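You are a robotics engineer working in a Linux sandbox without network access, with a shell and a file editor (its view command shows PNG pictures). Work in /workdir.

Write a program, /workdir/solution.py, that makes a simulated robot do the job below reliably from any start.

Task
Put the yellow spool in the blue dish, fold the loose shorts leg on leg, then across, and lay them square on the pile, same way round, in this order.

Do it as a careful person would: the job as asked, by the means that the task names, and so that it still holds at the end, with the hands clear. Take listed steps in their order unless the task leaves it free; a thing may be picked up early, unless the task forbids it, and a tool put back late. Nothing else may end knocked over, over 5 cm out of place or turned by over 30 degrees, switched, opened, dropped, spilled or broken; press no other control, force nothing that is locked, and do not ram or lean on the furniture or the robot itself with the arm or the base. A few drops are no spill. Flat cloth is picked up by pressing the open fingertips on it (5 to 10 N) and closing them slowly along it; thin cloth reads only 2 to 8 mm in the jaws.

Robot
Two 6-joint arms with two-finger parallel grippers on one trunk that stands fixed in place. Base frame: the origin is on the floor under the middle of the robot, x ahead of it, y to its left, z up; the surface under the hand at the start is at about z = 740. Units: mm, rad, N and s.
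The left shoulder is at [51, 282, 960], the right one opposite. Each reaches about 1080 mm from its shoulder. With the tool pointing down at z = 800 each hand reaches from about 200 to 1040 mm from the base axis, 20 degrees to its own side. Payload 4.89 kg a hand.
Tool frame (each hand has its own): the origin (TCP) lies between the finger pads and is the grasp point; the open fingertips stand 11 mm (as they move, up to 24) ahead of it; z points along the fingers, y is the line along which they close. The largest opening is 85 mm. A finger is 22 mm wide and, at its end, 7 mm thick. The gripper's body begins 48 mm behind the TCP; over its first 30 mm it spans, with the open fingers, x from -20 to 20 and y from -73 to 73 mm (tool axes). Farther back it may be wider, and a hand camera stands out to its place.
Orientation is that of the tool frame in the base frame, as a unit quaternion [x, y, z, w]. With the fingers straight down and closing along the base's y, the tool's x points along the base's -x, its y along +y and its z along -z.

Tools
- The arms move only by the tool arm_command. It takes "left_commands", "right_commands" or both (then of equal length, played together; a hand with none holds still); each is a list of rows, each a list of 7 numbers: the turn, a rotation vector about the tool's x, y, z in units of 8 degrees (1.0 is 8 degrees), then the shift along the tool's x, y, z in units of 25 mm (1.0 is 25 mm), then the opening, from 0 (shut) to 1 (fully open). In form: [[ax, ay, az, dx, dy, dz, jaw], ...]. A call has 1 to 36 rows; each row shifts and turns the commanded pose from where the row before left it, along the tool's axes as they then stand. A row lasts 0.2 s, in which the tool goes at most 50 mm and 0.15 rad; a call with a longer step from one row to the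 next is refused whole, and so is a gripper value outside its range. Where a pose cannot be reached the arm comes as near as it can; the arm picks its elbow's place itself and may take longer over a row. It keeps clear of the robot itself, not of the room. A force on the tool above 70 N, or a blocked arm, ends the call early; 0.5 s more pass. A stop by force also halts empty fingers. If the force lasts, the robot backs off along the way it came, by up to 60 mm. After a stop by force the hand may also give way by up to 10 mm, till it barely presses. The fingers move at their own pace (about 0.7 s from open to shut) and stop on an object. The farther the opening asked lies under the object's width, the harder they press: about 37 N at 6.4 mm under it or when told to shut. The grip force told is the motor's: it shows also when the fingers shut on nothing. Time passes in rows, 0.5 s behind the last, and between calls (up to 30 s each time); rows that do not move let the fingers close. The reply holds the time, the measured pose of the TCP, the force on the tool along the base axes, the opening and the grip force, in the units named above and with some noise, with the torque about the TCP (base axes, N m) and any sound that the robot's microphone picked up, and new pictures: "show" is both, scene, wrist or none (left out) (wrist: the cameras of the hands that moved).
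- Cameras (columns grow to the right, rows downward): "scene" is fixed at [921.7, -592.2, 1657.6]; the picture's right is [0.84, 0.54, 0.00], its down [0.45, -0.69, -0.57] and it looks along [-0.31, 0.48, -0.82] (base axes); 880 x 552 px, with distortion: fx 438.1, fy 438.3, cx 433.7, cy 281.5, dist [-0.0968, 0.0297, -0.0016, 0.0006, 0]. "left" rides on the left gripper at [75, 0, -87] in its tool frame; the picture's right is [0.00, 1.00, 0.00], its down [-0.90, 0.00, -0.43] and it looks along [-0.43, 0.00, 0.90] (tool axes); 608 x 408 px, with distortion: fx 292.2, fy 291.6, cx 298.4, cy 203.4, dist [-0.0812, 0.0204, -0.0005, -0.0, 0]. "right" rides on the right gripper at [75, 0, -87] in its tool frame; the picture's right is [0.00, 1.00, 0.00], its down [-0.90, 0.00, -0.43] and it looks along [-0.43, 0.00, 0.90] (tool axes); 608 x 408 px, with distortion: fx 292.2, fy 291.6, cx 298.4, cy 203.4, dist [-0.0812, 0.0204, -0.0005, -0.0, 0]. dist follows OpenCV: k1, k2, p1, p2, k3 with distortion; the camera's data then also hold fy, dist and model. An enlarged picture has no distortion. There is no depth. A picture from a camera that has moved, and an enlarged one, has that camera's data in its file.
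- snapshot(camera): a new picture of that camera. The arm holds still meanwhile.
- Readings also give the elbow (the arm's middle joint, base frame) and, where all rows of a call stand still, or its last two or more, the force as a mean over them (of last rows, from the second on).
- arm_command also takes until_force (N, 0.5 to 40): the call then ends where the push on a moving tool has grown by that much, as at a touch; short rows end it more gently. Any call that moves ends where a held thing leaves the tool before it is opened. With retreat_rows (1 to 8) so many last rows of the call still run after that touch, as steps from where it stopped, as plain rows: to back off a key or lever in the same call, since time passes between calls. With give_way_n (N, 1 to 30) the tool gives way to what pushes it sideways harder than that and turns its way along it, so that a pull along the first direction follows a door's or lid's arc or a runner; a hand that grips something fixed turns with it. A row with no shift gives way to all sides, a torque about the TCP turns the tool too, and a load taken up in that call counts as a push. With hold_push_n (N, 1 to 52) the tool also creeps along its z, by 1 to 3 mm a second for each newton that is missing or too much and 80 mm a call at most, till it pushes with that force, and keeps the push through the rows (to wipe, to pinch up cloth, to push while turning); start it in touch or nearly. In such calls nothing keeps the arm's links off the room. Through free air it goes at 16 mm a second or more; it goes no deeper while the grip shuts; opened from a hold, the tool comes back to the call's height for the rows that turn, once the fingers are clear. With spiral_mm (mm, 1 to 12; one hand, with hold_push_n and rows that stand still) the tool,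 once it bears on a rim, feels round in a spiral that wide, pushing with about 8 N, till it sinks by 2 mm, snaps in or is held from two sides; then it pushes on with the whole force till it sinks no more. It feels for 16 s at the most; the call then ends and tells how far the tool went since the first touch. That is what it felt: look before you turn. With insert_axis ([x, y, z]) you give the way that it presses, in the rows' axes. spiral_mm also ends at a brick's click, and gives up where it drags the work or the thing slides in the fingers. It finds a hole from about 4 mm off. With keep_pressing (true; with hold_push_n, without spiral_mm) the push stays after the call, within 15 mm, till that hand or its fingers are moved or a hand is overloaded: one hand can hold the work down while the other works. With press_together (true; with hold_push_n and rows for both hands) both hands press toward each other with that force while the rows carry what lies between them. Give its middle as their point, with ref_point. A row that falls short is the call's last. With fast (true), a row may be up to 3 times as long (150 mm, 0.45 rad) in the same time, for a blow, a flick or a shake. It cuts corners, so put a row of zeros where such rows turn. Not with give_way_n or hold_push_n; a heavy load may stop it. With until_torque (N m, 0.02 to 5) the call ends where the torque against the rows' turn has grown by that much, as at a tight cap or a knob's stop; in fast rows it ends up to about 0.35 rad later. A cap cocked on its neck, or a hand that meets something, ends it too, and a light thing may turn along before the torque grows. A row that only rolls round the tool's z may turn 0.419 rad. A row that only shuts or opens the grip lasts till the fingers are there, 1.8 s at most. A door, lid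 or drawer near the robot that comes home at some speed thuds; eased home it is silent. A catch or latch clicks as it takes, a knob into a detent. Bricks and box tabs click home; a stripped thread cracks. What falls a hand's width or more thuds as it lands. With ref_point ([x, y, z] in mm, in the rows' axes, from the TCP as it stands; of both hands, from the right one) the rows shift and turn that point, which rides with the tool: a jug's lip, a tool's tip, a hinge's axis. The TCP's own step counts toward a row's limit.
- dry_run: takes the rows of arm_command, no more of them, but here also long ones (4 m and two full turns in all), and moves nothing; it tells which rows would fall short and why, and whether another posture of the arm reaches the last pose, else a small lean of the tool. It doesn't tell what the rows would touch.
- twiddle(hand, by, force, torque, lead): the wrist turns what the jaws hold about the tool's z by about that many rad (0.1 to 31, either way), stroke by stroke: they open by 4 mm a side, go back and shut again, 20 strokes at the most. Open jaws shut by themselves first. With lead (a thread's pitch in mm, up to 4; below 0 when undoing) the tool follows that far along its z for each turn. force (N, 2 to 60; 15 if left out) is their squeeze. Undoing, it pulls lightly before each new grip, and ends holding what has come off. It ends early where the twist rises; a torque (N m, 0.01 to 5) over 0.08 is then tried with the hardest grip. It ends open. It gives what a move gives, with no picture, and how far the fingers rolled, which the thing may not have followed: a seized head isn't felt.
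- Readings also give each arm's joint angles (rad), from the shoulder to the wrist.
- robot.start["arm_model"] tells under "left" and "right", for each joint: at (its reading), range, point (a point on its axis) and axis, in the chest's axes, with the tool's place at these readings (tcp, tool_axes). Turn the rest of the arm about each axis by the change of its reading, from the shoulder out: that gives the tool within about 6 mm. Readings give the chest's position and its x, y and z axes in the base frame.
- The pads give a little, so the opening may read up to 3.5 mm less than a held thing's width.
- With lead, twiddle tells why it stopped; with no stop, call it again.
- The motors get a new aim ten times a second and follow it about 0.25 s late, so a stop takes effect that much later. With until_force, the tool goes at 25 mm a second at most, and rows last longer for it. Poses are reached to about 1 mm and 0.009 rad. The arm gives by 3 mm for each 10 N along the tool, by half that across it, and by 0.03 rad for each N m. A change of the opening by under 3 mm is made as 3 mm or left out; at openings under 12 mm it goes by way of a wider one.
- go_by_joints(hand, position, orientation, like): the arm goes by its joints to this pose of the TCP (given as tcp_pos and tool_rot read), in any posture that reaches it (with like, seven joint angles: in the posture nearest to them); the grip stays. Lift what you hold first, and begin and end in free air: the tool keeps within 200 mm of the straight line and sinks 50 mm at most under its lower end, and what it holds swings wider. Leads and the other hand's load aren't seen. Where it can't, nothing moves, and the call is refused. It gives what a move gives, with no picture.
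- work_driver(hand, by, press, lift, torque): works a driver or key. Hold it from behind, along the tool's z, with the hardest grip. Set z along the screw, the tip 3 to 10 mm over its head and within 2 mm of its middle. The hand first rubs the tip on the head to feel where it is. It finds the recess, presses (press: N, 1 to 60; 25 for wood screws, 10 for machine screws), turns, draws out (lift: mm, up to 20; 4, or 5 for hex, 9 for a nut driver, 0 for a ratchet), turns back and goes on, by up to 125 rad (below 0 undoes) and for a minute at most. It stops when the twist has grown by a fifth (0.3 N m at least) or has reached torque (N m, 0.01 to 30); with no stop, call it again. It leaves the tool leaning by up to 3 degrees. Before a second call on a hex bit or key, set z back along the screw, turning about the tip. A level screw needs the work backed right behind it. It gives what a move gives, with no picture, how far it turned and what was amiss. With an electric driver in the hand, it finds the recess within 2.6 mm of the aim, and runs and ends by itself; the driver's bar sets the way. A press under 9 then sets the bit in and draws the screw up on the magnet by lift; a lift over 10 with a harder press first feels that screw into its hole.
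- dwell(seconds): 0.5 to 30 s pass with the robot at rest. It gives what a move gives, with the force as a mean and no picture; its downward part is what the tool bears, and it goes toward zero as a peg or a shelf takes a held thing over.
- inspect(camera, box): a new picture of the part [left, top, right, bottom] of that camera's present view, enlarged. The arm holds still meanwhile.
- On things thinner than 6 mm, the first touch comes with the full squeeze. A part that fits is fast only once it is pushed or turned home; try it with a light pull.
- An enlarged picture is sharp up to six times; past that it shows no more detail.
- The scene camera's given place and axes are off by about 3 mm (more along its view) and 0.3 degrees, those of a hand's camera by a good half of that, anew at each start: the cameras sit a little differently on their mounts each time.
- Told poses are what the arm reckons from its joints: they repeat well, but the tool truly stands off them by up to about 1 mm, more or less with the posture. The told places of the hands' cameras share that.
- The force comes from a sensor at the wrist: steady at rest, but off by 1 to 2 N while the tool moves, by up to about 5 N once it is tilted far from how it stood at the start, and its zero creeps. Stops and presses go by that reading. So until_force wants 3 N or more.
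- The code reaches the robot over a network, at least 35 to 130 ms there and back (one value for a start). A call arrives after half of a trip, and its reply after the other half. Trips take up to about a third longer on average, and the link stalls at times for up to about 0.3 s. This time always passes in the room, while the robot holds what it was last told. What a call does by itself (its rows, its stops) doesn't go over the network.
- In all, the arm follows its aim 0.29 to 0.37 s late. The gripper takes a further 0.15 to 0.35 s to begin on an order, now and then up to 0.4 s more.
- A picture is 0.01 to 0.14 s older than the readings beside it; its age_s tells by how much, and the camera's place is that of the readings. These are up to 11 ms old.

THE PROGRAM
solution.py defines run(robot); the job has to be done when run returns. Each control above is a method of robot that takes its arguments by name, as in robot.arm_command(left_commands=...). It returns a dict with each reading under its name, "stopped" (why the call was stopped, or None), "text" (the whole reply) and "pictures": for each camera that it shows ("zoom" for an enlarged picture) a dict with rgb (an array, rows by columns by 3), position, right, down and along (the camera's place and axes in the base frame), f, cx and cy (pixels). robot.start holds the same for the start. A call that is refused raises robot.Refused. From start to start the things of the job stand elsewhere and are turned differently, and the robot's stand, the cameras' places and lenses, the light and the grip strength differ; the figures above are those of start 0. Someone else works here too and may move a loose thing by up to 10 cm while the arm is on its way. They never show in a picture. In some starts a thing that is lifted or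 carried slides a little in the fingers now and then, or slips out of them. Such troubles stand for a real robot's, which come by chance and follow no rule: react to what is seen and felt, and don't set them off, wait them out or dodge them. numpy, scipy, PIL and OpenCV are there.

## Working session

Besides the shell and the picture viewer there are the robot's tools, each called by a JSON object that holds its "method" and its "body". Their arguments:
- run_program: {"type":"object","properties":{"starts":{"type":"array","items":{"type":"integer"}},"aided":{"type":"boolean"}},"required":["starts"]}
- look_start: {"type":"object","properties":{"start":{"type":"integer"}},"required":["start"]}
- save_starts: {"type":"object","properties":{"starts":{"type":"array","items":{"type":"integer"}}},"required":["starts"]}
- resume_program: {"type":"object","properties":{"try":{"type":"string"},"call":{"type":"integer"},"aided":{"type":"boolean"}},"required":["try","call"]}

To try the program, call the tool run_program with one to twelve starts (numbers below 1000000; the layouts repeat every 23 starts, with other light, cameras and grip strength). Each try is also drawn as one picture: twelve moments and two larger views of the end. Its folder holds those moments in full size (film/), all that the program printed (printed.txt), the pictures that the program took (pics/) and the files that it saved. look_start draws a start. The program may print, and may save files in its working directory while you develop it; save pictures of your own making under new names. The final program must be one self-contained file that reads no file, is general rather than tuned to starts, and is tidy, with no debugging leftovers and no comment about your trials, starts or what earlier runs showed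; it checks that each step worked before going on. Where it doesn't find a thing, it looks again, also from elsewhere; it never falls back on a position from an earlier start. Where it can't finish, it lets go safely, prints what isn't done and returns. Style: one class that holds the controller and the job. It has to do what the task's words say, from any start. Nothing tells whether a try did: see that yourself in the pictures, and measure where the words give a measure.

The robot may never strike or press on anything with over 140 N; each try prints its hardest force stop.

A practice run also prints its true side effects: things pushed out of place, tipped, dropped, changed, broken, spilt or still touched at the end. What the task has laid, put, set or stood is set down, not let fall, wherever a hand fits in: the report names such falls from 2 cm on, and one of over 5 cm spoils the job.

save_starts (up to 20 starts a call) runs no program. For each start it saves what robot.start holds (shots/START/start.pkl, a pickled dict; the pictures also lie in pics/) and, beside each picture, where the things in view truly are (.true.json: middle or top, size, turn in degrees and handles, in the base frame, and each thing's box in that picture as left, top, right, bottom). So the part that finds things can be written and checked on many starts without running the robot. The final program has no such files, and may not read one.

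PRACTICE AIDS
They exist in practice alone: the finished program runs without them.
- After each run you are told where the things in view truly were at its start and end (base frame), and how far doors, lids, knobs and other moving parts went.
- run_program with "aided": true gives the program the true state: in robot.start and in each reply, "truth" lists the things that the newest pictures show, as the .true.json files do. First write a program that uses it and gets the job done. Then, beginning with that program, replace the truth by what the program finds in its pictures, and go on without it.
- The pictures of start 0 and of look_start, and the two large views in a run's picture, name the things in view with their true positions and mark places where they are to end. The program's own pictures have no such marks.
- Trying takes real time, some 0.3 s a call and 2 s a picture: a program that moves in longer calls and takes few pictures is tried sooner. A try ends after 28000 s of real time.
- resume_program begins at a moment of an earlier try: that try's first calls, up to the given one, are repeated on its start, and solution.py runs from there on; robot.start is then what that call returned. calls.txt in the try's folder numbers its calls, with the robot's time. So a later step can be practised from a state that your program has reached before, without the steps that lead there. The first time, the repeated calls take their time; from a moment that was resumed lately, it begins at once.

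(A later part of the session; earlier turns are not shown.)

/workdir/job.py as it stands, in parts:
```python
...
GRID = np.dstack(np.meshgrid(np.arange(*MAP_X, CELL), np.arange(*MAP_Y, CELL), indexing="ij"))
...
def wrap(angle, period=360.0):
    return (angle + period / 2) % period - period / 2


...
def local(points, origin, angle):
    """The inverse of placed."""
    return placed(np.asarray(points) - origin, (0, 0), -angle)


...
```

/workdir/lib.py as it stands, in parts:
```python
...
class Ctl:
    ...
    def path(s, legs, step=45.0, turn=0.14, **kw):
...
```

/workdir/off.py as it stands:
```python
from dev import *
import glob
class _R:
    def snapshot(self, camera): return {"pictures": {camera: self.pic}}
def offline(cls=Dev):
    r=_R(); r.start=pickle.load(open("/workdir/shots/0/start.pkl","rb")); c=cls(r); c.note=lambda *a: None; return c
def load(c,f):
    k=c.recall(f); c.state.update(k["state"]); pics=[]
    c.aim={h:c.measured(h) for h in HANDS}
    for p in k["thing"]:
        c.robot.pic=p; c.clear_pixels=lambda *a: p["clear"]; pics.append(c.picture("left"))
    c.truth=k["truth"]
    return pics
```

View /workdir/v/s.jpg

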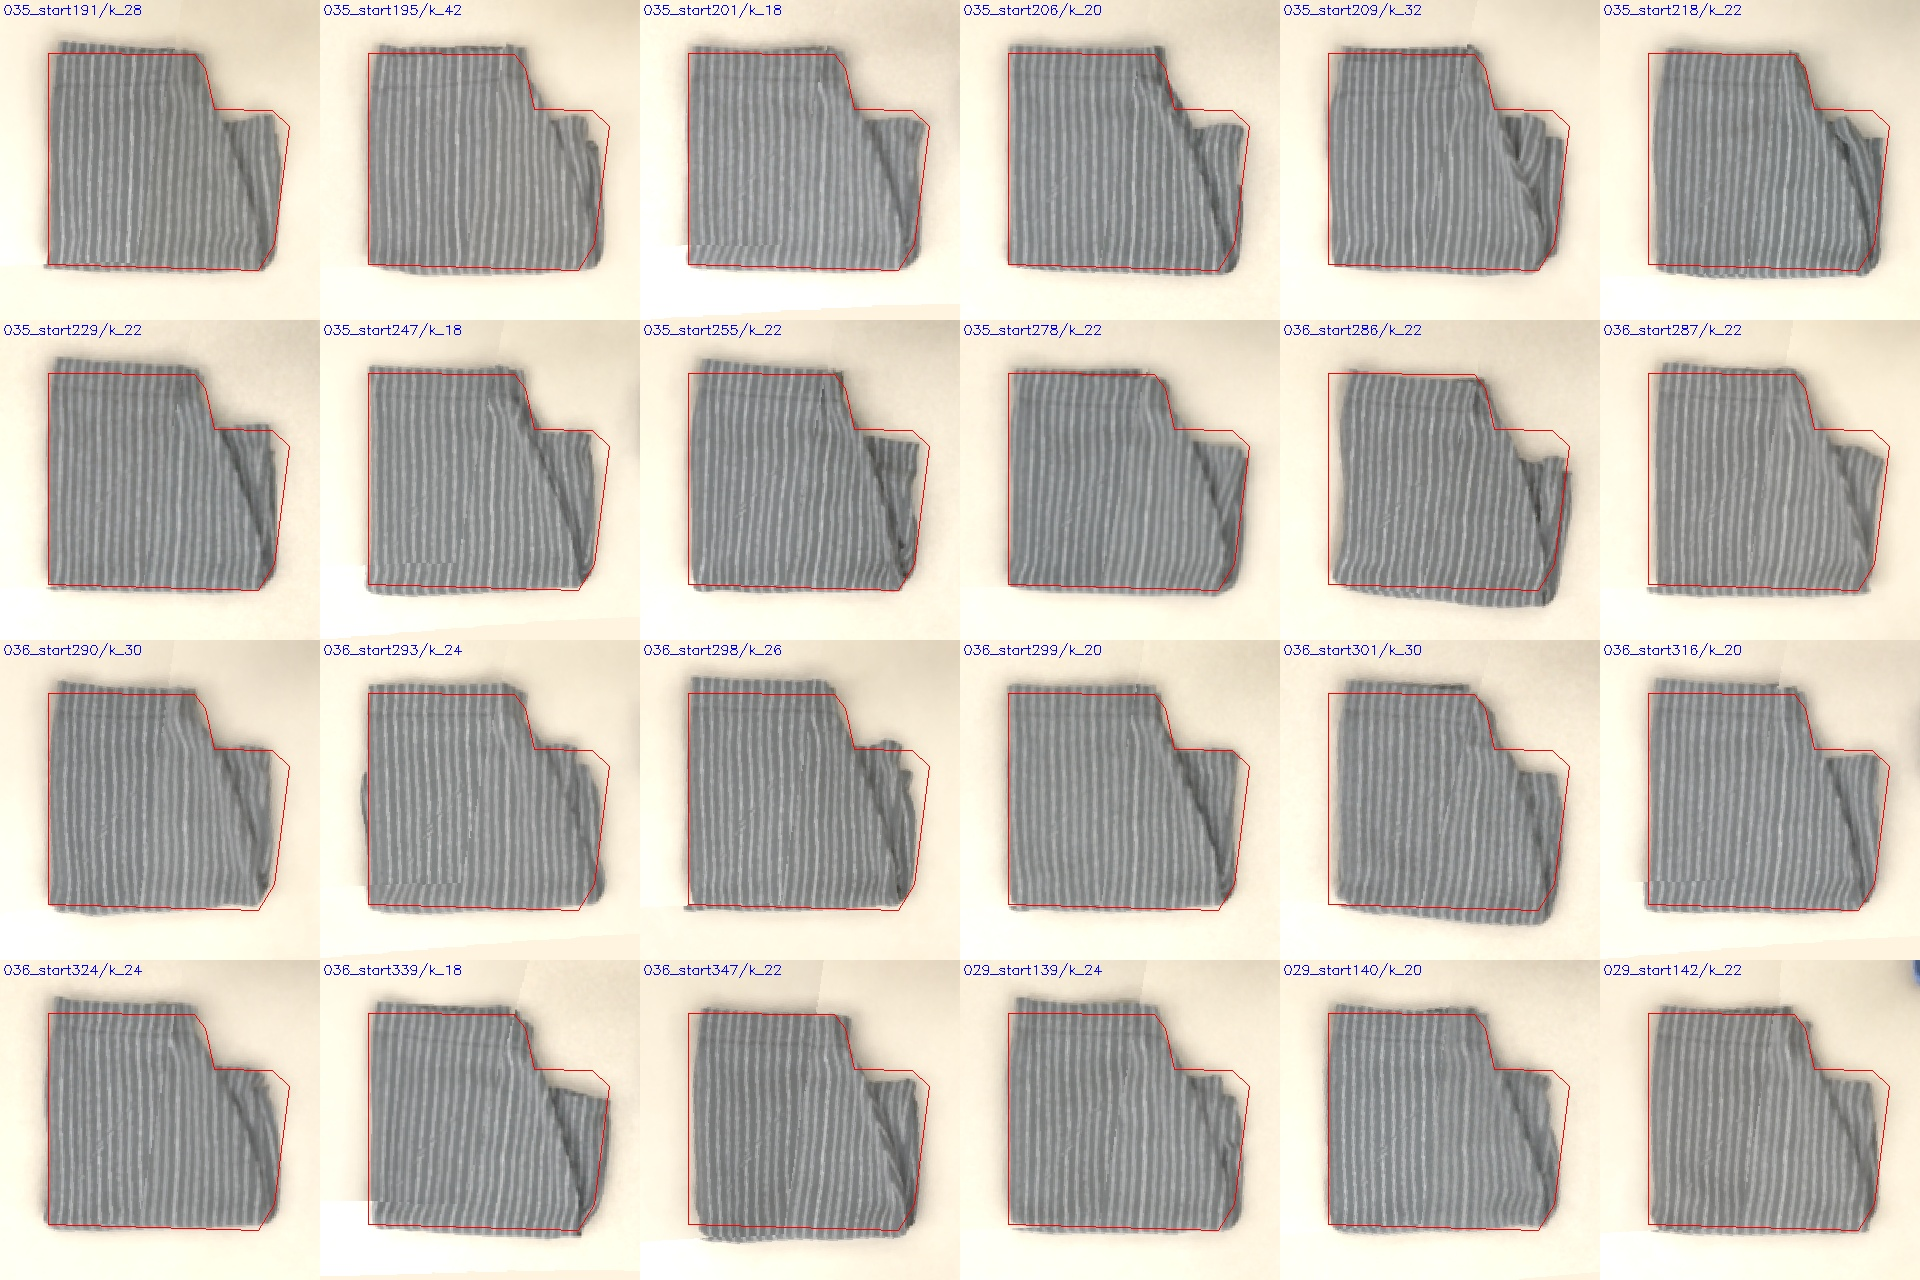

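```bash
cd /workdir; python3 - <<'E'
import sys; sys.path.insert(0,"/workdir")
from off import *
rows=[]
for d in sorted(glob.glob("runs/036_start*"))+sorted(glob.glob("runs/029_start*")):
    fs=sorted(glob.glob(d+"/k_*_pile.pkl"))
    if len(fs)<2: continue
    k=pickle.load(open(fs[1],"rb")); T=k["mem"]["target"]; P=local(GRID[k["mem"]["pile"]],*T)
    t=[t for t in k["truth"] if t["name"].startswith("folded") and t["centre"][2]>760]
    if not t: continue
    m=local(t[0]["centre"][:2],*T); lo,hi=m-(139,158.5),m+(139,158.5)
    r=np.r_[P.min(0)-lo,hi-P.max(0),wrap(t[0]["yaw"]+90-T[1]),P.min(0),P.max(0)]; rows.append(r); print(d[5:],r)
print(np.mean(rows,0),np.std(rows,0))
E
cat v/t.py | head -60
```

```text
036_start286 [  -2.7    7.8    5.7    5.8    0.1   -9.4 -301.7  265.6    1.7]
036_start287 [  -6.2   10.     7.8    4.2    0.1  -10.3 -301.4  266.1    1.4]
036_start290 [   0.4    6.3    4.3   10.5    0.2   -8.9 -299.7  264.4    0.5]
036_start293 [  -4.5   11.3    9.1    3.9    0.6   -8.9 -300.   264.4    1.8]
036_start298 [  -2.8   12.2    6.     2.6    0.3   -9.4 -300.6  265.4    1.6]
036_start299 [  -0.8    8.3    5.4    7.2   -0.1   -8.7 -300.5  264.6    0.9]
036_start301 [  -4.6    6.1    6.3    8.2   -0.3  -10.2 -301.5  266.2    1.2]
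036_start316 [  -8.4    9.    10.     5.3   -0.1  -10.6 -301.2  265.8    1.5]
036_start324 [  -2.3   10.2    4.7    5.7   -0.3   -9.9 -300.7  265.7    0.4]
036_start339 [  -3.9    5.3    6.7    9.     0.3  -10.1 -300.5  265.     2.1]
036_start347 [  -5.8    4.3    5.6    8.6   -0.1  -11.  -302.   267.2    2.1]
029_start139 [  -4.9    9.9    7.6    4.2   -0.3   -9.6 -301.6  265.7    1.3]
029_start140 [  -4.1    7.3    6.1    7.3   -0.    -9.9 -301.2  266.1    1.3]
029_start142 [   0.6   13.     3.2    2.8    0.6   -8.9 -300.3  265.2    0.9]
029_start145 [  -1.4    8.5    7.3    7.8    1.3   -7.3 -299.9  264.9    0.8]
029_start146 [  -0.9   11.3    3.6    4.6    0.3   -9.6 -300.2  265.7    0.9]
029_start150 [   1.3   10.9    2.7    5.    -0.1   -8.7 -300.5  265.2    0.6]
029_start155 [  -4.4    8.2    9.5    7.8    0.3   -8.8 -299.6  264.1    1.4]
029_start160 [  -3.     6.6    5.5    8.1    0.9  -10.1 -300.9  265.3    1.3]
029_start163 [  -1.2    9.5    4.7    7.8   -0.2   -9.3 -299.5  265.2    0.2]
029_start186 [  -2.4    6.9    3.6    7.1   -0.3  -10.5 -301.6  266.3    1.5]
[  -2.9    8.7    6.     6.4    0.1   -9.5 -300.7  265.4    1.2] [2.4 2.3 2.  2.1 0.4 0.8 0.7 0.7 0.5]
import sys; sys.path.insert(0,"/workdir")
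from off import *
class F(Dev):
    def move(self,*legs,**o):
        if not self.feasible(legs): print("   INFEASIBLE move", sys._getframe(1).f_code.co_name, sys._getframe(2).f_code.co_name, [{h:(np.round(v[0]) if v and v[0] is not None else None) for h,v in l.items() if h in HANDS} for l in legs])
        for h,t in self.tracks(legs).items():
            worst=(99,)
            for p,rot,_ in t:
                b=self.posture(h,p,rot,2)
                if b is None: continue
                q=np.abs(local(b[:,:2],*self.dish)); d=np.linalg.norm(np.c_[np.maximum(q-(55,45),0),np.maximum(b[:,2]-762,0)],axis=1)
                d=np.minimum(d,np.linalg.norm(np.c_[np.maximum(q-(35,35),0),np.maximum(b[:,2]-780,0)],axis=1))-LINK_RADII
                worst=min(worst,(round(d.min()),int(d.argmin())//7,np.round(p).tolist()))
            if worst[0]<25: print("   DISH",h,worst,sys._getframe(1).f_code.co_name)
        for h,t in self.tracks(legs).items(): self.aim[h]=t[-1][:2]; self.jaw[h]=t[-1][2]
    def expect_cloth(self,h): pass
    show=keep=peek=snap=lambda *a,**k: None
    def gap(self,h): return 10
    def stretch(self,m): return m-50
    def take_tail(self,h,way): self.pinch_corner(h,[(self.pos(OTHER[h])[:2]-450*way,way)])
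    def lay(self,end,angle,*a): self.last=(end,angle); return super().lay(end,angle,*a)
    def look_at_shorts(self,h): self.up(); return None, self.zipped
    def up(self): self.travel({x:self.view_pose(x,(650,SIDE[x]*200+100),660) for x in HANDS})
    def measure_pile(self): self.travel({"left":self.rest_pose("left"),"right":self.view_pose("right",GRID[self.pile].mean(0),500)})
L=json.load(open("/workdir/v/layouts.json")); mode=sys.argv[1]
for n in (sys.argv[2:] or L):
    l=L[n]; c=offline(F); c.nearer=float(os.environ.get('X',0.5)); t=time.time(); A=l["angle"]; c.target=(placed((-1,14),l["origin"],A),A); c.pile=filled(placed(FOLDED,*c.target)); c.dish=(np.array(l["dish"]),l["dish_yaw"])
    far=l["table"][1][0] if l["table"] else round((l["dish"][0]+258)/50)*50+4
    c.table=np.array([[far-758,-950],[far,l["table"][1][1] if l["table"] else 648.]]); c.wall=far-15; c.mark_obstacles(); c.dish_filled=True; c.shorts_at=np.array([far-400,250.])
    print(n,c.table.tolist()); c.note=lambda *a: print("    ",*a) if a[0] not in ("trail","lay","bridge") and (mode!="pile" or a[0]=="pile plan") else None
    m=filled(c.shorts_at+np.array([110*direction(a) for a in range(0,360,30)]))
    try:
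      if mode=="all":
        c.shake_out(m); c.up(); c.shorts_at=np.array([far-400,250.]); c.shake_out(m); e,a=c.last; c.up()
        m=filled(placed([(0,-310),(400,-178),(400,178),(0,310)],e,a))
        print("     hems", c.lay_by_hems(m,placed([(0,-310),(460,300)],e,a))); e,a=c.last; c.up(); m=filled(placed([(0,-310),(400,-178),(400,178),(0,310)],e,a))
        assert c.lay_by_waist(m,placed([(400,-178),(400,178)],e,a)); e,a=c.last; o=e+15*direction(a); a+=180; c.up()
        c.zipped=filled(placed(np.vstack([OUTER_SEAM,OUTER_SEAM[::-1]*(1,-1)]),o,a))
        assert c.fold_leg_on_leg(filled(placed(SPREAD,o,a)),o,a); c.up(); a=195; o=c.shorts_at-placed((230,120),(0,0),a)
      else: a=195; o=np.array([far-758+480,300.])
      c.up(); assert c.fold_across(filled(placed(HALVED,o,a)),o,a); c.up(); o=c.shorts_at+(-130,145)
      assert c.lay_on_pile(filled(placed(FOLDED,o,0)),o,0); c.measure_pile()
    except (RuntimeError,AssertionError,TypeError) as e: print("   ERR",repr(e),e.__traceback__.tb_lineno)
    print("  t",round(time.time()-t,1))
```

```bash
cd /workdir && cmp solution.py v/solution_037.py && cmp job.py v/job_037.py && wc -l job.py solution.py && grep -n "def " job.py
```

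```text
  1425 job.py
  1396 solution.py
  2821 total
60:def unit(v):
65:def dist(a, b):
69:def heading(v):
73:def direction(angle):
77:def left_of(v):
81:def wrap(angle, period=360.0):
85:def turn(axis, angle):
89:def at(xy, z):
93:def placed(points, origin, angle):
99:def local(points, origin, angle):
104:def tool(yaw, lean=0.0, toward=0.0):
109:def yaw_of(rot):
113:def cell(p):
117:def world(c):
121:def sample(layer, points):
127:def morph(mask, operation, radius):
132:def blur(layer, mm):
136:def lightness(view):
140:def filled(polygon):
146:def area_of(mask):
150:def distance_to(mask):
154:def blobs(mask, least):
161:def bridged(mask, radius):
166:def resampled(polygon, step):
174:def covering(shape):
180:def outline(mask):
188:def tangents(rim, reach=3):
193:def corners_of(rim, least=38.0):
201:def project(pic, points):
213:def back_project(pic, pixels, z):
224:    def __init__(self, robot):
248:    def measure_arm(self, model):
260:    def joints(self, h):
270:    def posture(self, h, pos, rot, limit=0.985):
295:    def from_dish(self, points):
300:    def apart(balls, others, room=ARM_ROOM):
303:    def outward(self, h, p):
306:    def reach_for(self, h, p, yaw=None, jaw=None):
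318:    def measured(self, h):
321:    def pos(self, h):
324:    def gap(self, h):
327:    def tracks(self, legs, start=None):
346:    def feasible(self, legs, start=None):
357:    def move(self, *legs, **options):
388:    def rest_pose(self, h):
391:    def travel(self, goals):
401:    def raised(self, hands, by):
406:    def picture(self, h):
418:    def clear_pixels(self, camera, pic):
444:    def chart(self, pics, height=4.0):
457:    def view_pose(self, h, target, height, back=0.0):
469:    def look_from(self, targets, height):
473:    def on_table(self, points, margin=0.0):
476:    def cloth_in(self, view):
483:    def colour_blob(self, pic, colour):
497:    def spot_spool(self, pic):
507:    def spot_dish(self, pic):
515:    def survey(self):
536:    def search(self, spot, pics, name):
549:    def grip_rotation(self, h, p, closing):
557:    def close_look(self, h, spot, place, name, height=280):
561:    def see_to_spool(self):
585:    def in_dish(self, p):
588:    def carry_spool(self, h, spool):
609:    def over_dish(self, h):
618:    def expect_spool(self, h):
624:    def mark_obstacles(self):
627:    def loose_cloth(self, view):
631:    def look_at_shorts(self, height=660, apart=190):
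649:    def stripes(view, cloth):
657:    def stretches(self, view, cloth, least):
670:    def edges(self, view, cloth):
680:    def tucked_waist(self, view, cloth):
689:    def fit(shape, cloth, angles=range(0, 360, 30)):
706:    def fit_spread(self, view, cloth):
711:    def lies_like(self, shape, cloth, slack):
717:    def smooth(self, view, cloth, angle):
726:    def pose_on_cloth(xy, yaw, lean, toward, rest):
731:    def grips(self, h, xy, closing, strict=None, rest=0.0):
744:    def grip_pairs(self, spots, closing, strict=None):
748:    def pairs(self, *choices):
753:    def gather(self, poses, opening, lift):
770:    def pinch(self, poses, opening=46.0, least=0.0):
780:    def holds(self, h):
783:    def expect_cloth(self, hands):
788:    def withdrawal(poses):
793:    def release(self, hands, opening=40.0):
796:    def clutter(self, points, room=45.0):
802:    def spots(self, step=30):
806:    def reach(self, h, points):
809:    def trail(self, h, top, low, run, tail):
834:    def take_tail(self, h, way):
848:    def pinch_corner(self, h, corners):
856:    def lay_plans(self, span, run, footprint, bias, angles=range(-30, 31, 5)):
873:    def lay_legs(self, poses, end, angle, span, run, drop, lean=0.0):
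882:        def pair(place, height, width, share=1.0, lean=0.0):
897:    def stretch(self, most):
909:    def shake_out(self, cloth):
931:    def lay(self, end, angle, span, run, drop, taut):
940:    def far_corner_lay(self, poses):
948:    def lay_by_far_corners(self):
955:    def lay_by_hems(self, cloth, hems):
970:    def lay_by_waist(self, cloth, ends):
994:    def tug_waist(self, ends, bends):
1011:    def put_down(self):
1026:    def carry_to_free_place(self, h):
1036:    def spread_once(self, view, cloth, hems):
1059:    def width_at(cloth, origin, angle, s, band=2.0):
1067:    def fold(self, spots, closing, openings, drop, footprint, best_end, best_angle, angles):
1070:        def bias(ends, angle):
1091:    def bridge(cloth, origin, angle, widest):
1105:    def fold_leg_on_leg(self, cloth, origin, angle):
1123:    def fold_across(self, cloth, origin, angle):
1130:    def look_at_pile(self):
1138:    def pile_in(self, view):
1145:    def measure_pile(self):
1156:    def shorts_on_pile(self):
1174:    def pile_leg(self, tips, yaws, tilts):
1191:    def pile_legs(self, ends, yaws, leans, backs, shift):
1217:    def pile_plan(self, spots, angle, ends, shift):
1236:    def lay_on_pile(self, cloth, origin, angle):
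1269:    def overhangs(self, cloth):
1274:    def hem_pull(self, cloth):
1283:    def pull_plan(self, origin, angle, over):
1301:    def pull_on_pile(self, cloth, handle, facing, shift, spin):
1313:    def square_on_pile(self):
1330:    def take_off_pile(self):
1347:    def advance(self):
1381:    def persist(self, step, times):
1395:    def let_go(self):
1402:    def outcome(self):
1409:    def work(self):
1424:def run(robot):
```

```bash
cd /workdir && sed -n 1,140p job.py
```

```text
"""Puts the spool in the dish, spreads the loose shorts, folds them twice and lays them on the pile."""
import contextlib
import itertools
import math

import cv2
import numpy as np
from scipy import ndimage
from scipy.spatial import cKDTree
from scipy.spatial.transform import Rotation

HANDS = ("left", "right")
OTHER = {"left": "right", "right": "left"}
SIDE = {"left": 1.0, "right": -1.0}
UP = np.array([0.0, 0.0, 1.0])

# The robot, in mm.
TOOL_DOWN = np.diag([-1.0, 1.0, -1.0])
FULL_GAP = 85.0
TIP_OPEN, TIP_SHUT = 11.0, 24.0
CAMERA_AT = np.array([75.0, 0.0, -87.0])
LINK_RADII = np.repeat([62.0, 62, 48, 46, 46, 44, 28, 25, 26], 7)
FINGER_LINK = np.repeat(np.arange(9), 7) == 7
ARM_ROOM = 32.0
STEP, BRISK = 48.0, 80.0
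PINCH_PUSH = 8.0
MOST_SLANT = 48

# The clock's readings, in s, after which the shorts are no longer taken off the pile again, and no longer spread anew.
LAST_FRESH_START, LAST_SPREADING = 900.0, 1350.0

# The things, in mm.
TABLE_TOP = 740.0
SPOOL_WIDTH = 35.0
DISH_BOX = (54.0, 44.0, 30.0)
TWO_LEGS = 3.05
PILE_HEIGHT = 32.0
# Outlines of the shorts with the waist's middle at the origin and the legs along x: one outer seam,
# the spread pair, the pair folded leg on leg. Last the folded pair, from the corner where both folds meet.
OUTER_SEAM = np.array([(0, 178), (48, 182), (100, 205), (160, 232), (220, 248), (280, 256), (295, 268), (380, 274), (462, 276)], float)
SPREAD = np.vstack([OUTER_SEAM[::-1], OUTER_SEAM * (1, -1)])
HALVED = np.vstack([(0, -2), (278, 0), (300, 10), (458, 13), (478, 275), OUTER_SEAM[-2::-1]])
FOLDED = np.array([(0, 0), (-7, -262), (25, -282), (172, -301), (192, -280), (194, -208), (245, -196), (262, -182), (264, 0)], float)
FOLDED_MIDDLE = np.array([120.0, -138.0])
# Places on the folded pair's rim by which it can be drawn, and the headings in which they face.
HANDLES = (((264, -40), 0), ((263, -145), 0), ((150, -298), -85), ((55, -286), -95),
           ((-6, -225), 180), ((-1, -45), 180), ((45, 0), 90), ((220, 0), 90))
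WAIST, CROSS_FOLD = 356.0, 279.0
SEAM = float(np.linalg.norm(OUTER_SEAM[-1] - OUTER_SEAM[0]))
LOOSE, LAID_BY_WAIST, FOLDED_ONCE, FOLDED_TWICE, ON_PILE = range(5)
# What a step raises when it goes wrong, or when a silhouette lacks the part that is to be measured.
TROUBLES = (RuntimeError, ValueError, IndexError)

# The top view in which the table is charted.
CELL = 2.0
MAP_X, MAP_Y = (100.0, 1260.0), (-1360.0, 900.0)
GRID = np.dstack(np.meshgrid(np.arange(*MAP_X, CELL), np.arange(*MAP_Y, CELL), indexing="ij"))


def unit(v):
    v = np.asarray(v, float)
    return v / max(np.linalg.norm(v), 1e-9)


def dist(a, b):
    return float(np.linalg.norm(np.asarray(a, float) - np.asarray(b, float)))


def heading(v):
    return math.degrees(math.atan2(v[1], v[0]))


def direction(angle):
    return np.array([math.cos(math.radians(angle)), math.sin(math.radians(angle))])


def left_of(v):
    return np.array([-v[1], v[0]])


def wrap(angle, period=360.0):
    return (angle + period / 2) % period - period / 2


def turn(axis, angle):
    return Rotation.from_rotvec(unit(axis) * math.radians(angle)).as_matrix()


def at(xy, z):
    return np.array([xy[0], xy[1], z], float)


def placed(points, origin, angle):
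    """Points of a flat shape, turned by the angle and moved to the origin."""
    along = direction(angle)
    return np.asarray(origin) + np.asarray(points, float) @ np.array([along, left_of(along)])


def local(points, origin, angle):
    """The inverse of placed."""
    return placed(np.asarray(points) - origin, (0, 0), -angle)


def tool(yaw, lean=0.0, toward=0.0):
    """Fingers down and camera looking along yaw, with the fingertips leaning toward a heading."""
    return turn(at(direction(toward - 90), 0), lean) @ turn(UP, yaw) @ TOOL_DOWN


def yaw_of(rot):
    return heading(rot[:, 1]) - 90


def cell(p):
    return (np.asarray(p, float)[..., :2] - (MAP_X[0], MAP_Y[0])) / CELL


def world(c):
    return np.asarray(c, float) * CELL + (MAP_X[0], MAP_Y[0])


def sample(layer, points):
    """The values of a top view layer at these places."""
    index = np.clip(np.round(cell(points)).astype(int), 0, np.array(layer.shape[:2]) - 1)
    return layer[index[..., 0], index[..., 1]]


def morph(mask, operation, radius):
    size = 2 * int(round(radius / CELL)) + 1
    return cv2.morphologyEx(mask.astype(np.uint8), operation, cv2.getStructuringElement(cv2.MORPH_ELLIPSE, (size, size))) > 0


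def blur(layer, mm):
    return cv2.GaussianBlur(layer.astype(np.float32), (0, 0), mm / CELL)


def lightness(view):
    return np.log(view["tint"].mean(2) + 0.02)


def filled(polygon):
```

```bash
cd /workdir && sed -n 1055,1425p job.py
```

```text
    # ---------------------------------------------------------------- folding

    @staticmethod
    def width_at(cloth, origin, angle, s, band=2.0):
        """The outermost places of the cloth on a band across the garment at this distance from its origin."""
        along, across = local(GRID[cloth], origin, angle).T
        across = across[np.abs(along - s) < band]
        if not len(across):
            raise RuntimeError("the shorts have moved")
        return placed([(s, across.min()), (s, across.max())], origin, angle)

    def fold(self, spots, closing, openings, drop, footprint, best_end, best_angle, angles):
        """Lifts the shorts at two spots on a fold's line, so that both sides hang, and lays them down doubled,
        near the best place and angle. Returns False, with nothing touched, where the arms can't."""
        def bias(ends, angle):
            return (np.linalg.norm(ends - best_end, axis=1) / 120) ** 2 + ((angle - best_angle) / 15) ** 2

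        span, run = dist(*spots.values()), -drop - 40
        grips = [poses for _, poses in itertools.islice(self.grip_pairs(spots, closing), 4)]
        for lean, (end, angle), poses in itertools.product((32, 20, 10, 0), self.lay_plans(span, run, footprint, bias, angles), grips):
            lift, down = self.lay_legs(poses, end, angle, span, run, drop, lean)
            if self.feasible(lift + down + self.withdrawal(down[-1]), poses):
                self.note("fold", end, angle, lean, {h: (np.round(p), round(yaw_of(r)), round(math.degrees(math.acos(min(1, -r[2, 2]))))) for h, (p, r) in poses.items()})  #DEV
                self.pinch(poses, openings, TWO_LEGS)
                lift, down = self.lay_legs(self.aim, end, angle, span, run, drop, lean)
                self.move(*lift)
                self.snap("hung", "scene")  #DEV
                self.expect_cloth(HANDS)
                self.move(*down)
                self.release(HANDS, max(map(self.gap, HANDS)) + 18)
                self.shorts_at = placed(footprint.mean(0), end, angle)
                return True
        return False

    @staticmethod
    def bridge(cloth, origin, angle, widest):
        """The place nearest to the hems where the gap between the legs is no wider than this, the gap's width there,
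        and how much of the legs lies beyond."""
        lines = placed(np.dstack(np.meshgrid(np.arange(230, 520, 4.0), np.arange(-110, 110, 1.0), indexing="ij")), origin, angle)
        bare = ~sample(cloth, lines)
        rows = np.argmax(np.r_[bare[:, :30].all(1) | bare[:, -30:].all(1), True])
        middle, found = 110, None
        for i in range(max(rows - 7, 1)):
            if found and bare[i].sum() > widest:
                break
            middle = int(np.where(bare[i])[0].mean()) if bare[i].any() else middle
            found = lines[i, middle], bare[i].sum(), 4.0 * (rows - i)
        return found

    def fold_leg_on_leg(self, cloth, origin, angle):
        """Draws the legs together till one hand can take both near the hems, and folds from there to the waist's middle."""
        for _ in range(3):
            self.note("bridge", self.bridge(cloth, origin, angle, 44), self.bridge(cloth, origin, angle, 58))  #DEV
            grips = self.grips("right", self.bridge(cloth, origin, angle, 58)[0], angle + 90)
            if self.bridge(cloth, origin, angle, 44)[2] < 50 or not grips:
                break
            self.gather({"right": grips[0][1]}, FULL_GAP, 15)
            self.release(["right"])
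            cloth = self.look_at_shorts(560)[1]
            if cloth is None:
                raise RuntimeError("the shorts are not in sight")
        waist = self.width_at(cloth, origin, angle, 0, 25).mean(0) + 25 * direction(angle)
        hems, slit, _ = self.bridge(cloth, origin, angle, 44)
        footprint = (covering(HALVED) * (-1, 1) + (dist(waist, hems) / 2 + 25, -15))[:, ::-1]
        return self.fold({"left": waist, "right": hems}, angle + 90, (46, min(FULL_GAP, slit + 70)), 265, footprint,
                         (580, 140), -72, range(-90, -44, 5))

    def fold_across(self, cloth, origin, angle):
        across, ends = left_of(direction(angle)), self.width_at(cloth, origin, angle, CROSS_FOLD)
        spots = {"left": ends[0] + 28 * across, "right": ends[1] - 36 * across}
        return self.fold(spots, angle, (70, FULL_GAP), 290, covering(FOLDED) + (0, 125), (520, 0), 0, range(-30, 31, 5))

    # ---------------------------------------------------------------- the pile

    def look_at_pile(self):
        """The picture of the pile."""
        self.travel({"left": self.rest_pose("left"), "right": self.pile_view})
        self.state.update(self.robot.dwell(seconds=1.0))
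        pics = [self.picture("right")]
        self.keep("pile", pics)  #DEV
        return pics

    def pile_in(self, view):
        """The silhouette of the pile with all that lies on it."""
        parts = [part for part in blobs(self.cloth_in(view), 15000) if (part & self.pile).any()]
        if not parts:
            raise RuntimeError("the pile is not in sight")
        return ndimage.binary_fill_holes(max(parts, key=lambda part: (part & self.pile).sum()))

    def measure_pile(self):
        self.pile_view = self.view_pose("right", GRID[self.pile].mean(0), 560)
        pics = self.look_at_pile()
        pile = self.pile_in(self.chart(pics, PILE_HEIGHT))
        found = self.lies_like(FOLDED, pile, 25)
        if found:
            self.pile, self.target, self.bare_pile = pile, found, self.chart(pics, PILE_HEIGHT + 12)
            self.mark_obstacles()
        elif self.target is None:
            raise RuntimeError("the pile's edges are not clear")

    def shorts_on_pile(self):
        """The top view and the shorts' silhouette, told from the pile by the stripes that have changed since that lay bare."""
        view = self.chart(self.look_at_pile(), PILE_HEIGHT + 12)
        whole, bare = self.pile_in(view), self.pile_in(self.bare_pile)
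        inner, across = morph(whole & bare, cv2.MORPH_ERODE, 6), direction(self.target[1] + 90)
        change = blur(lightness(view) - lightness(self.bare_pile), 1.5)
        change = np.abs(sum(share * slope for share, slope in zip(across, np.gradient(change))))
        self.dbg = change / np.median(change[inner])  #DEV
        covered = morph(inner & (change > 0.65 * np.median(change[inner])), cv2.MORPH_CLOSE, 2)
        covered = morph(sum(blobs(covered, 80), whole & ~morph(bare, cv2.MORPH_DILATE, 4)), cv2.MORPH_CLOSE, 8)
        nearest = tuple(ndimage.distance_transform_edt(~inner, return_distances=False, return_indices=True))
        covered |= whole & ~inner & morph(covered, cv2.MORPH_DILATE, 4)[nearest]
        parts = blobs(morph(ndimage.binary_fill_holes(covered), cv2.MORPH_OPEN, 10), 20000)
        if not parts:
            self.stage = LOOSE
            raise RuntimeError("the shorts are not on the pile")
        return view, bridged(parts[0], 40) & whole

    def pile_leg(self, tips, yaws, tilts):
        """The cost and poses that put the fingertips at these places, or None. They keep as near as the arms allow to
        the wished tilts: leaning to the pile's right, swung about the vertical, and tipped back over the cloth."""
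        right, choices = self.target[1] - 90, []
        changes = sorted(itertools.product(range(-40, 57, 8), (0, -14, 14, -28, 28, -42)), key=lambda change: math.hypot(*change))
        for h in HANDS:
            (lean, swing, back), found = tilts[h], []
            for more, tipped in changes:
                rot = turn(at(direction(right), 0), back + tipped) @ turn(UP, swing) @ tool(right + yaws[h], lean + more, right)
                balls = self.posture(h, tips[h] - 20 * rot[:, 2], rot, 0.991)
                if balls is not None:
                    found.append(((more ** 2 + tipped ** 2) / 256, (tips[h] - 20 * rot[:, 2], rot), [balls]))
                if len(found) == 45:
                    break
            choices.append(found)
        return next(self.pairs(*choices), None)

    def pile_legs(self, ends, yaws, leans, backs, shift):
        """The legs that lay the hanging bundle down, far edge first, and bring the fingertips to these places on the pile,
        shifted; or None. As far as the left arm's reach asks for it, the line along which the cloth lands is slanted."""
        slant, legs = 0, []
        for run, clearance in [(run, 0) for run in (-8, 14, 32, 55, 82, 115, 155, 195, 233)] + [(233, 45)]:
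            line, least, best = (ends["left"][0] + run, ends["left"][1] * max(0, 1 - run / 55)), math.inf, None
            for angle in range(slant, MOST_SLANT + 1 if legs else 1, 3):
                cost, tips, tilts = (angle / (14 + run / 20)) ** 2, {}, {}
                if cost > least:
                    break
                for h, most in zip(HANDS, (28, 15)):
                    hang = max((line - ends[h]) @ direction(angle), 0.0)
                    free = min(1.0, hang / 120)
                    height = PILE_HEIGHT + 17 * (1 - free) + hang + clearance
                    tips[h] = at(placed(ends[h] + shift + hang * direction(angle), *self.target), TABLE_TOP + height)
                    tilts[h] = leans[h] + min(angle, most) * free, angle * free, backs[h] * (1 - free)
                found = self.pile_leg(tips, yaws, tilts)
                if found and cost + found[0] < least:
                    least, best = cost + found[0], (angle, found[1])
            if best is None:
                return None
            slant = best[0]
            legs.insert(0, {"step": 30, **best[1]})
            self.slants = ([] if run < 0 else self.slants) + [slant]  #DEV
        return legs

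    def pile_plan(self, spots, angle, ends, shift):
        """The grips at these spots of a bundle that lies at this angle, the legs that carry it and those that lay it; or None."""
        ahead, right = at(direction(self.target[1]), 0), at(direction(self.target[1] - 90), 0)
        for yaws in ({"left": 0, "right": 0}, {"left": 0, "right": 180}):
            tips = {h: at(placed(ends[h] + shift, *self.target), TABLE_TOP + PILE_HEIGHT + 17) for h in HANDS}
            landing = self.pile_leg(tips, yaws, {"left": (20, 0, 20), "right": (-12, 0, 20)})
            if landing is None:
                continue
            leans = {h: np.clip(math.degrees(math.asin(rot[:, 2] @ right)), -26, 32) for h, (_, rot) in landing[1].items()}
            backs = {h: min(heading((-rot[2, 2], rot[:, 2] @ ahead)), 20) for h, (_, rot) in landing[1].items()}
            grips = {h: self.pose_on_cloth(spots[h], angle - 90 + yaws[h], leans[h], angle - 90, 8) for h in HANDS}
            lift = [{"step": 40, **{h: (p + at(run * direction(angle), rise), rot) for h, (p, rot) in grips.items()}}
                    for run, rise in ((60, 115), (130, 315))]
            legs = self.pile_legs(ends, yaws, leans, backs, shift)
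            if legs and self.feasible(lift + legs, grips):
                self.chosen = np.round(shift), self.slants, yaws["right"], [(round(leans[h]), round(backs[h])) for h in HANDS], [[round(math.degrees(math.acos(-leg[h][1][2, 2]))) for leg in legs] for h in HANDS]  #DEV
                return grips, lift + legs[:1] + [{"rows": 3}], legs[1:]
        return None

    def lay_on_pile(self, cloth, origin, angle):
        """Takes the bundle by both ends of its cross fold, lets it hang and lays it on the pile.
        Where the left hand can't quite reach its place, the right one draws the fold the rest of the way."""
        self.measure_pile()
        spots = {}
        for h, across in zip(HANDS, (-20, -240)):
            line = placed([(u, across) for u in np.arange(-60, 100, 1.0)], origin, angle)
            spots[h] = line[sample(cloth, line)][0] + 26 * direction(angle)
        ends = {h: np.array([along, local(spots[h], origin, angle)[1] - 2]) for h, along in zip(HANDS, (31, 23))}
        for short in range(0, 101, 5):
            plan = self.pile_plan(spots, angle, ends, np.array([min(0.0, 15 - short / 2), short]))
            if plan:
                break
        else:
            return False
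        grips, carry, down = plan
        self.note("pile plan", self.chosen, self.target, ends)  #DEV
        self.pinch(grips, 75)
        self.move(*carry)
        self.snap("carried", "scene")  #DEV
        self.expect_cloth(HANDS)
        self.stage = ON_PILE
        self.move(*down)
        (p, rot), leftward = self.aim["left"], direction(self.target[1] + 90)
        ways = [[{"left": (None, None, (self.gap("left") + 25) / FULL_GAP)},
                 {"left": (p - 40 * rot[:, 2] + at(ahead / 4 * direction(angle), 5),), "step": 20},
                 {"left": (p - 40 * rot[:, 2] + at(150 * leftward + ahead * direction(angle), 70),)},
                 {"left": self.rest_pose("left")}] for ahead in (0, 40, 80)]
        self.move(*next((legs for legs in ways if self.feasible(legs)), ways[1]))
        self.move({"step": 8, "right": (self.pos("right") - at(short * leftward, 0),)})
        self.release(["right"], self.gap("right") + 25)
        return True

    def overhangs(self, cloth):
        """How far the shorts stick out past the pile's four sides; below zero where they fall short."""
        own, pile = (local(GRID[mask], *self.target) for mask in (cloth, self.pile))
        return np.r_[pile.min(0) - own.min(0), own.max(0) - pile.max(0)]

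    def hem_pull(self, cloth):
        """The pull that draws out the legs' outer corner, or None unless that falls well short of the pile's."""
        way = direction(self.target[1] - 63)
        own, pile = (points[points @ way > (points @ way).max() - 15].mean(0) for points in (GRID[cloth], GRID[self.pile]))
        self.note("hem", round((pile - own) @ way), np.round(local(own, *self.target)))  #DEV
        if (pile - own) @ way > 32:
            return own, self.target[1] - 80, 34 * direction(self.target[1] - 75), 0.0
        return None

    def pull_plan(self, origin, angle, over):
        """The handle, its heading, the shift and the turn that best even out these overhangs, or None if none helps.
        Pulled with some lever, the shorts move along the pull and turn by the lever over their mean radius squared."""
        middle = placed(FOLDED_MIDDLE, origin, angle)
        wish = np.r_[placed((over[:2] - over[2:]) / 2, (0, 0), self.target[1]), 150 * math.radians(wrap(self.target[1] - angle))]
        least, best = np.linalg.norm(wish) - 3, None
        for handle, facing in HANDLES:
            handle = placed(handle, origin, angle) - 22 * direction(angle + facing)
            lever = left_of(handle - middle)
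            for way in angle + facing + np.arange(-60, 61, 10):
                spin = lever @ direction(way) / 130 ** 2
                effect = np.r_[direction(way), 150 * spin]
                amount = np.clip(effect @ wish / (effect @ effect), 0, 45)
                if dist(amount * effect, wish) < least:
                    least = dist(amount * effect, wish)
                    best = handle, angle + facing, amount * (direction(way) + spin * lever), math.degrees(amount * spin)
        return best

    def pull_on_pile(self, cloth, handle, facing, shift, spin):
        """Takes a small pinch of the shorts just within their rim at this handle and draws them on."""
        line = handle + np.outer(np.arange(-70, 50.0), direction(facing))
        line = line[sample(morph(cloth, cv2.MORPH_ERODE, 18), line)]
        grips = self.grips("right", line[-1], facing + 90, None, PILE_HEIGHT + 4) if len(line) else []
        self.note("pull", np.round(local(handle, *self.target)), round(facing - self.target[1]), np.round(placed(shift, (0, 0), -self.target[1])), round(spin), len(grips))  #DEV
        if grips:
            self.gather({"right": grips[0][1]}, 42, 14)
            with contextlib.suppress(RuntimeError):
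                self.move({"step": 10, "right": (self.pos("right") + at(shift, 0), turn(UP, spin) @ self.aim["right"][1])}, {"rows": 2})
            self.release(["right"], self.gap("right") + 22)

    def square_on_pile(self):
        """Slides the shorts till their edges meet the pile's. Returns whether they then lie neatly on it."""
        for pulls_left in range(6, -1, -1):
            view, cloth = self.shorts_on_pile()
            origin, angle, misfit = self.fit(FOLDED, cloth, [self.target[1]])
            over, askew = self.overhangs(cloth), abs(wrap(angle - self.target[1]))
            pull = self.hem_pull(cloth) if pulls_left == 6 else None
            if pull is None and (over.max() > 10 or over.min() < -19 or askew > 5):
                pull = self.pull_plan(origin, angle, over)
            self.pile_note(view, cloth, origin, angle, misfit)  #DEV
            if not pulls_left or pull is None or misfit > 70:
                break
            self.pull_on_pile(cloth, *pull)
        size = np.abs(over[:2] + over[2:]).max()
        print(f"On the pile: {askew:.0f} degrees askew, edges from {-over.min():.0f} mm within the pile's to {over.max():.0f} mm beyond them.")
        return over.max() < 15 and over.min() > -24 and size < 24 and askew < 8 and misfit < 40 and self.smooth(view, cloth, self.target[1])

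    def take_off_pile(self):
        """Pinches the shorts where they lie on the pile and lays them on the table again."""
        self.pile_view = self.view_pose("right", GRID[self.pile].mean(0), 560)
        view = self.chart(self.look_at_pile(), PILE_HEIGHT + 12)
        whole = self.pile_in(view)
        striped = blur(np.abs(self.stripes(view, whole)), 20) * morph(whole, cv2.MORPH_ERODE, 50)
        spot = GRID[np.unravel_index(striped.argmax(), striped.shape)]
        grips = self.grips("right", spot, self.target[1], 0.3, PILE_HEIGHT * sample(self.pile, spot) + 12)
        if not grips:
            raise RuntimeError("the shorts on the pile are out of reach")
        self.pinch({"right": grips[0][1]}, 70)
        self.lays = 0
        self.carry_to_free_place("right")
        self.measure_pile()

    # ---------------------------------------------------------------- the job

    def advance(self):
        """Looks at the shorts and does the next step with them. Returns whether nothing more is to be done."""
        if self.stage == ON_PILE:
            self.neat = self.square_on_pile()
            if self.neat or self.state["clock"] > LAST_FRESH_START:
                return True
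            print("The shorts are not neat on the pile; folding them again.")
            self.take_off_pile()
            return False
        view, cloth = self.look_at_shorts({FOLDED_ONCE: 520, FOLDED_TWICE: 480}.get(self.stage, 660))
        if cloth is None:
            self.take_off_pile()
            return False
        if self.stage == FOLDED_TWICE:
            place = self.lies_like(FOLDED, cloth, 36)
            if place and self.lay_on_pile(cloth, *place):
                return False
        if self.stage >= FOLDED_ONCE:
            place = self.lies_like(HALVED, cloth, 30)
            if place and self.smooth(view, cloth, place[1]) and self.fold_across(cloth, *place):
                self.stage = FOLDED_TWICE
                return False
            print("The fold did not come out right; spreading the shorts again.")
        origin, angle, misfit = self.fit_spread(view, cloth)
        self.note("fit", len(SPREAD), origin, angle, "misfit", misfit, "area", area_of(bridged(cloth, 90)))  #DEV
        flat = misfit < 80 and area_of(bridged(cloth, 90)) > 185000 and dist(*self.width_at(cloth, origin, angle, 0, 25)) > WAIST - 45
        if flat and self.fold_leg_on_leg(cloth, origin, angle):
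            self.stage = FOLDED_ONCE
            return False
        if self.state["clock"] > LAST_SPREADING:
            return True
        self.spread_once(view, cloth, placed(OUTER_SEAM[-1] * [(1, 1), (1, -1)], origin, angle) if misfit < 90 else None)
        return False

    def persist(self, step, times):
        """Repeats a step till it reports that it is through. Whenever it fails, what is held is set down first."""
        trouble = "no attempt came out right"
        for _ in range(times):
            try:
                if step():
                    return
            except TROUBLES as error:
                trouble = error
                print("Setting down and looking again:", error)
                self.note("ERROR", error)  #DEV
                self.let_go()
        raise RuntimeError(trouble)

    def let_go(self):
        for _ in range(3):
            try:
                return self.put_down()
            except TROUBLES as error:
                print("Trouble in letting go:", error)

    def outcome(self):
        if self.neat:
            return "The spool is in the dish, and the shorts lie folded on the pile."
        if self.stage == ON_PILE:
            return "Not done: the shorts are on the pile, but not neat."
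        return "Not done: the shorts would not lie flat, so they are not folded and not on the pile."

    def work(self):
        steps = [("putting the spool in the dish", self.see_to_spool, 3),
                 ("folding the shorts and laying them on the pile", self.advance, 60),
                 ("making sure that the spool is still in the dish", self.see_to_spool, 2)]
        for i, (_, step, times) in enumerate(steps):
            try:
                self.persist(step, times)
            except RuntimeError as error:
                print(f"Not done ({error}):", "; ".join(name for name, _, _ in steps[i:]))
                break
        else:
            print(self.outcome())
        self.let_go()


def run(robot):
    Job(robot).work()
```

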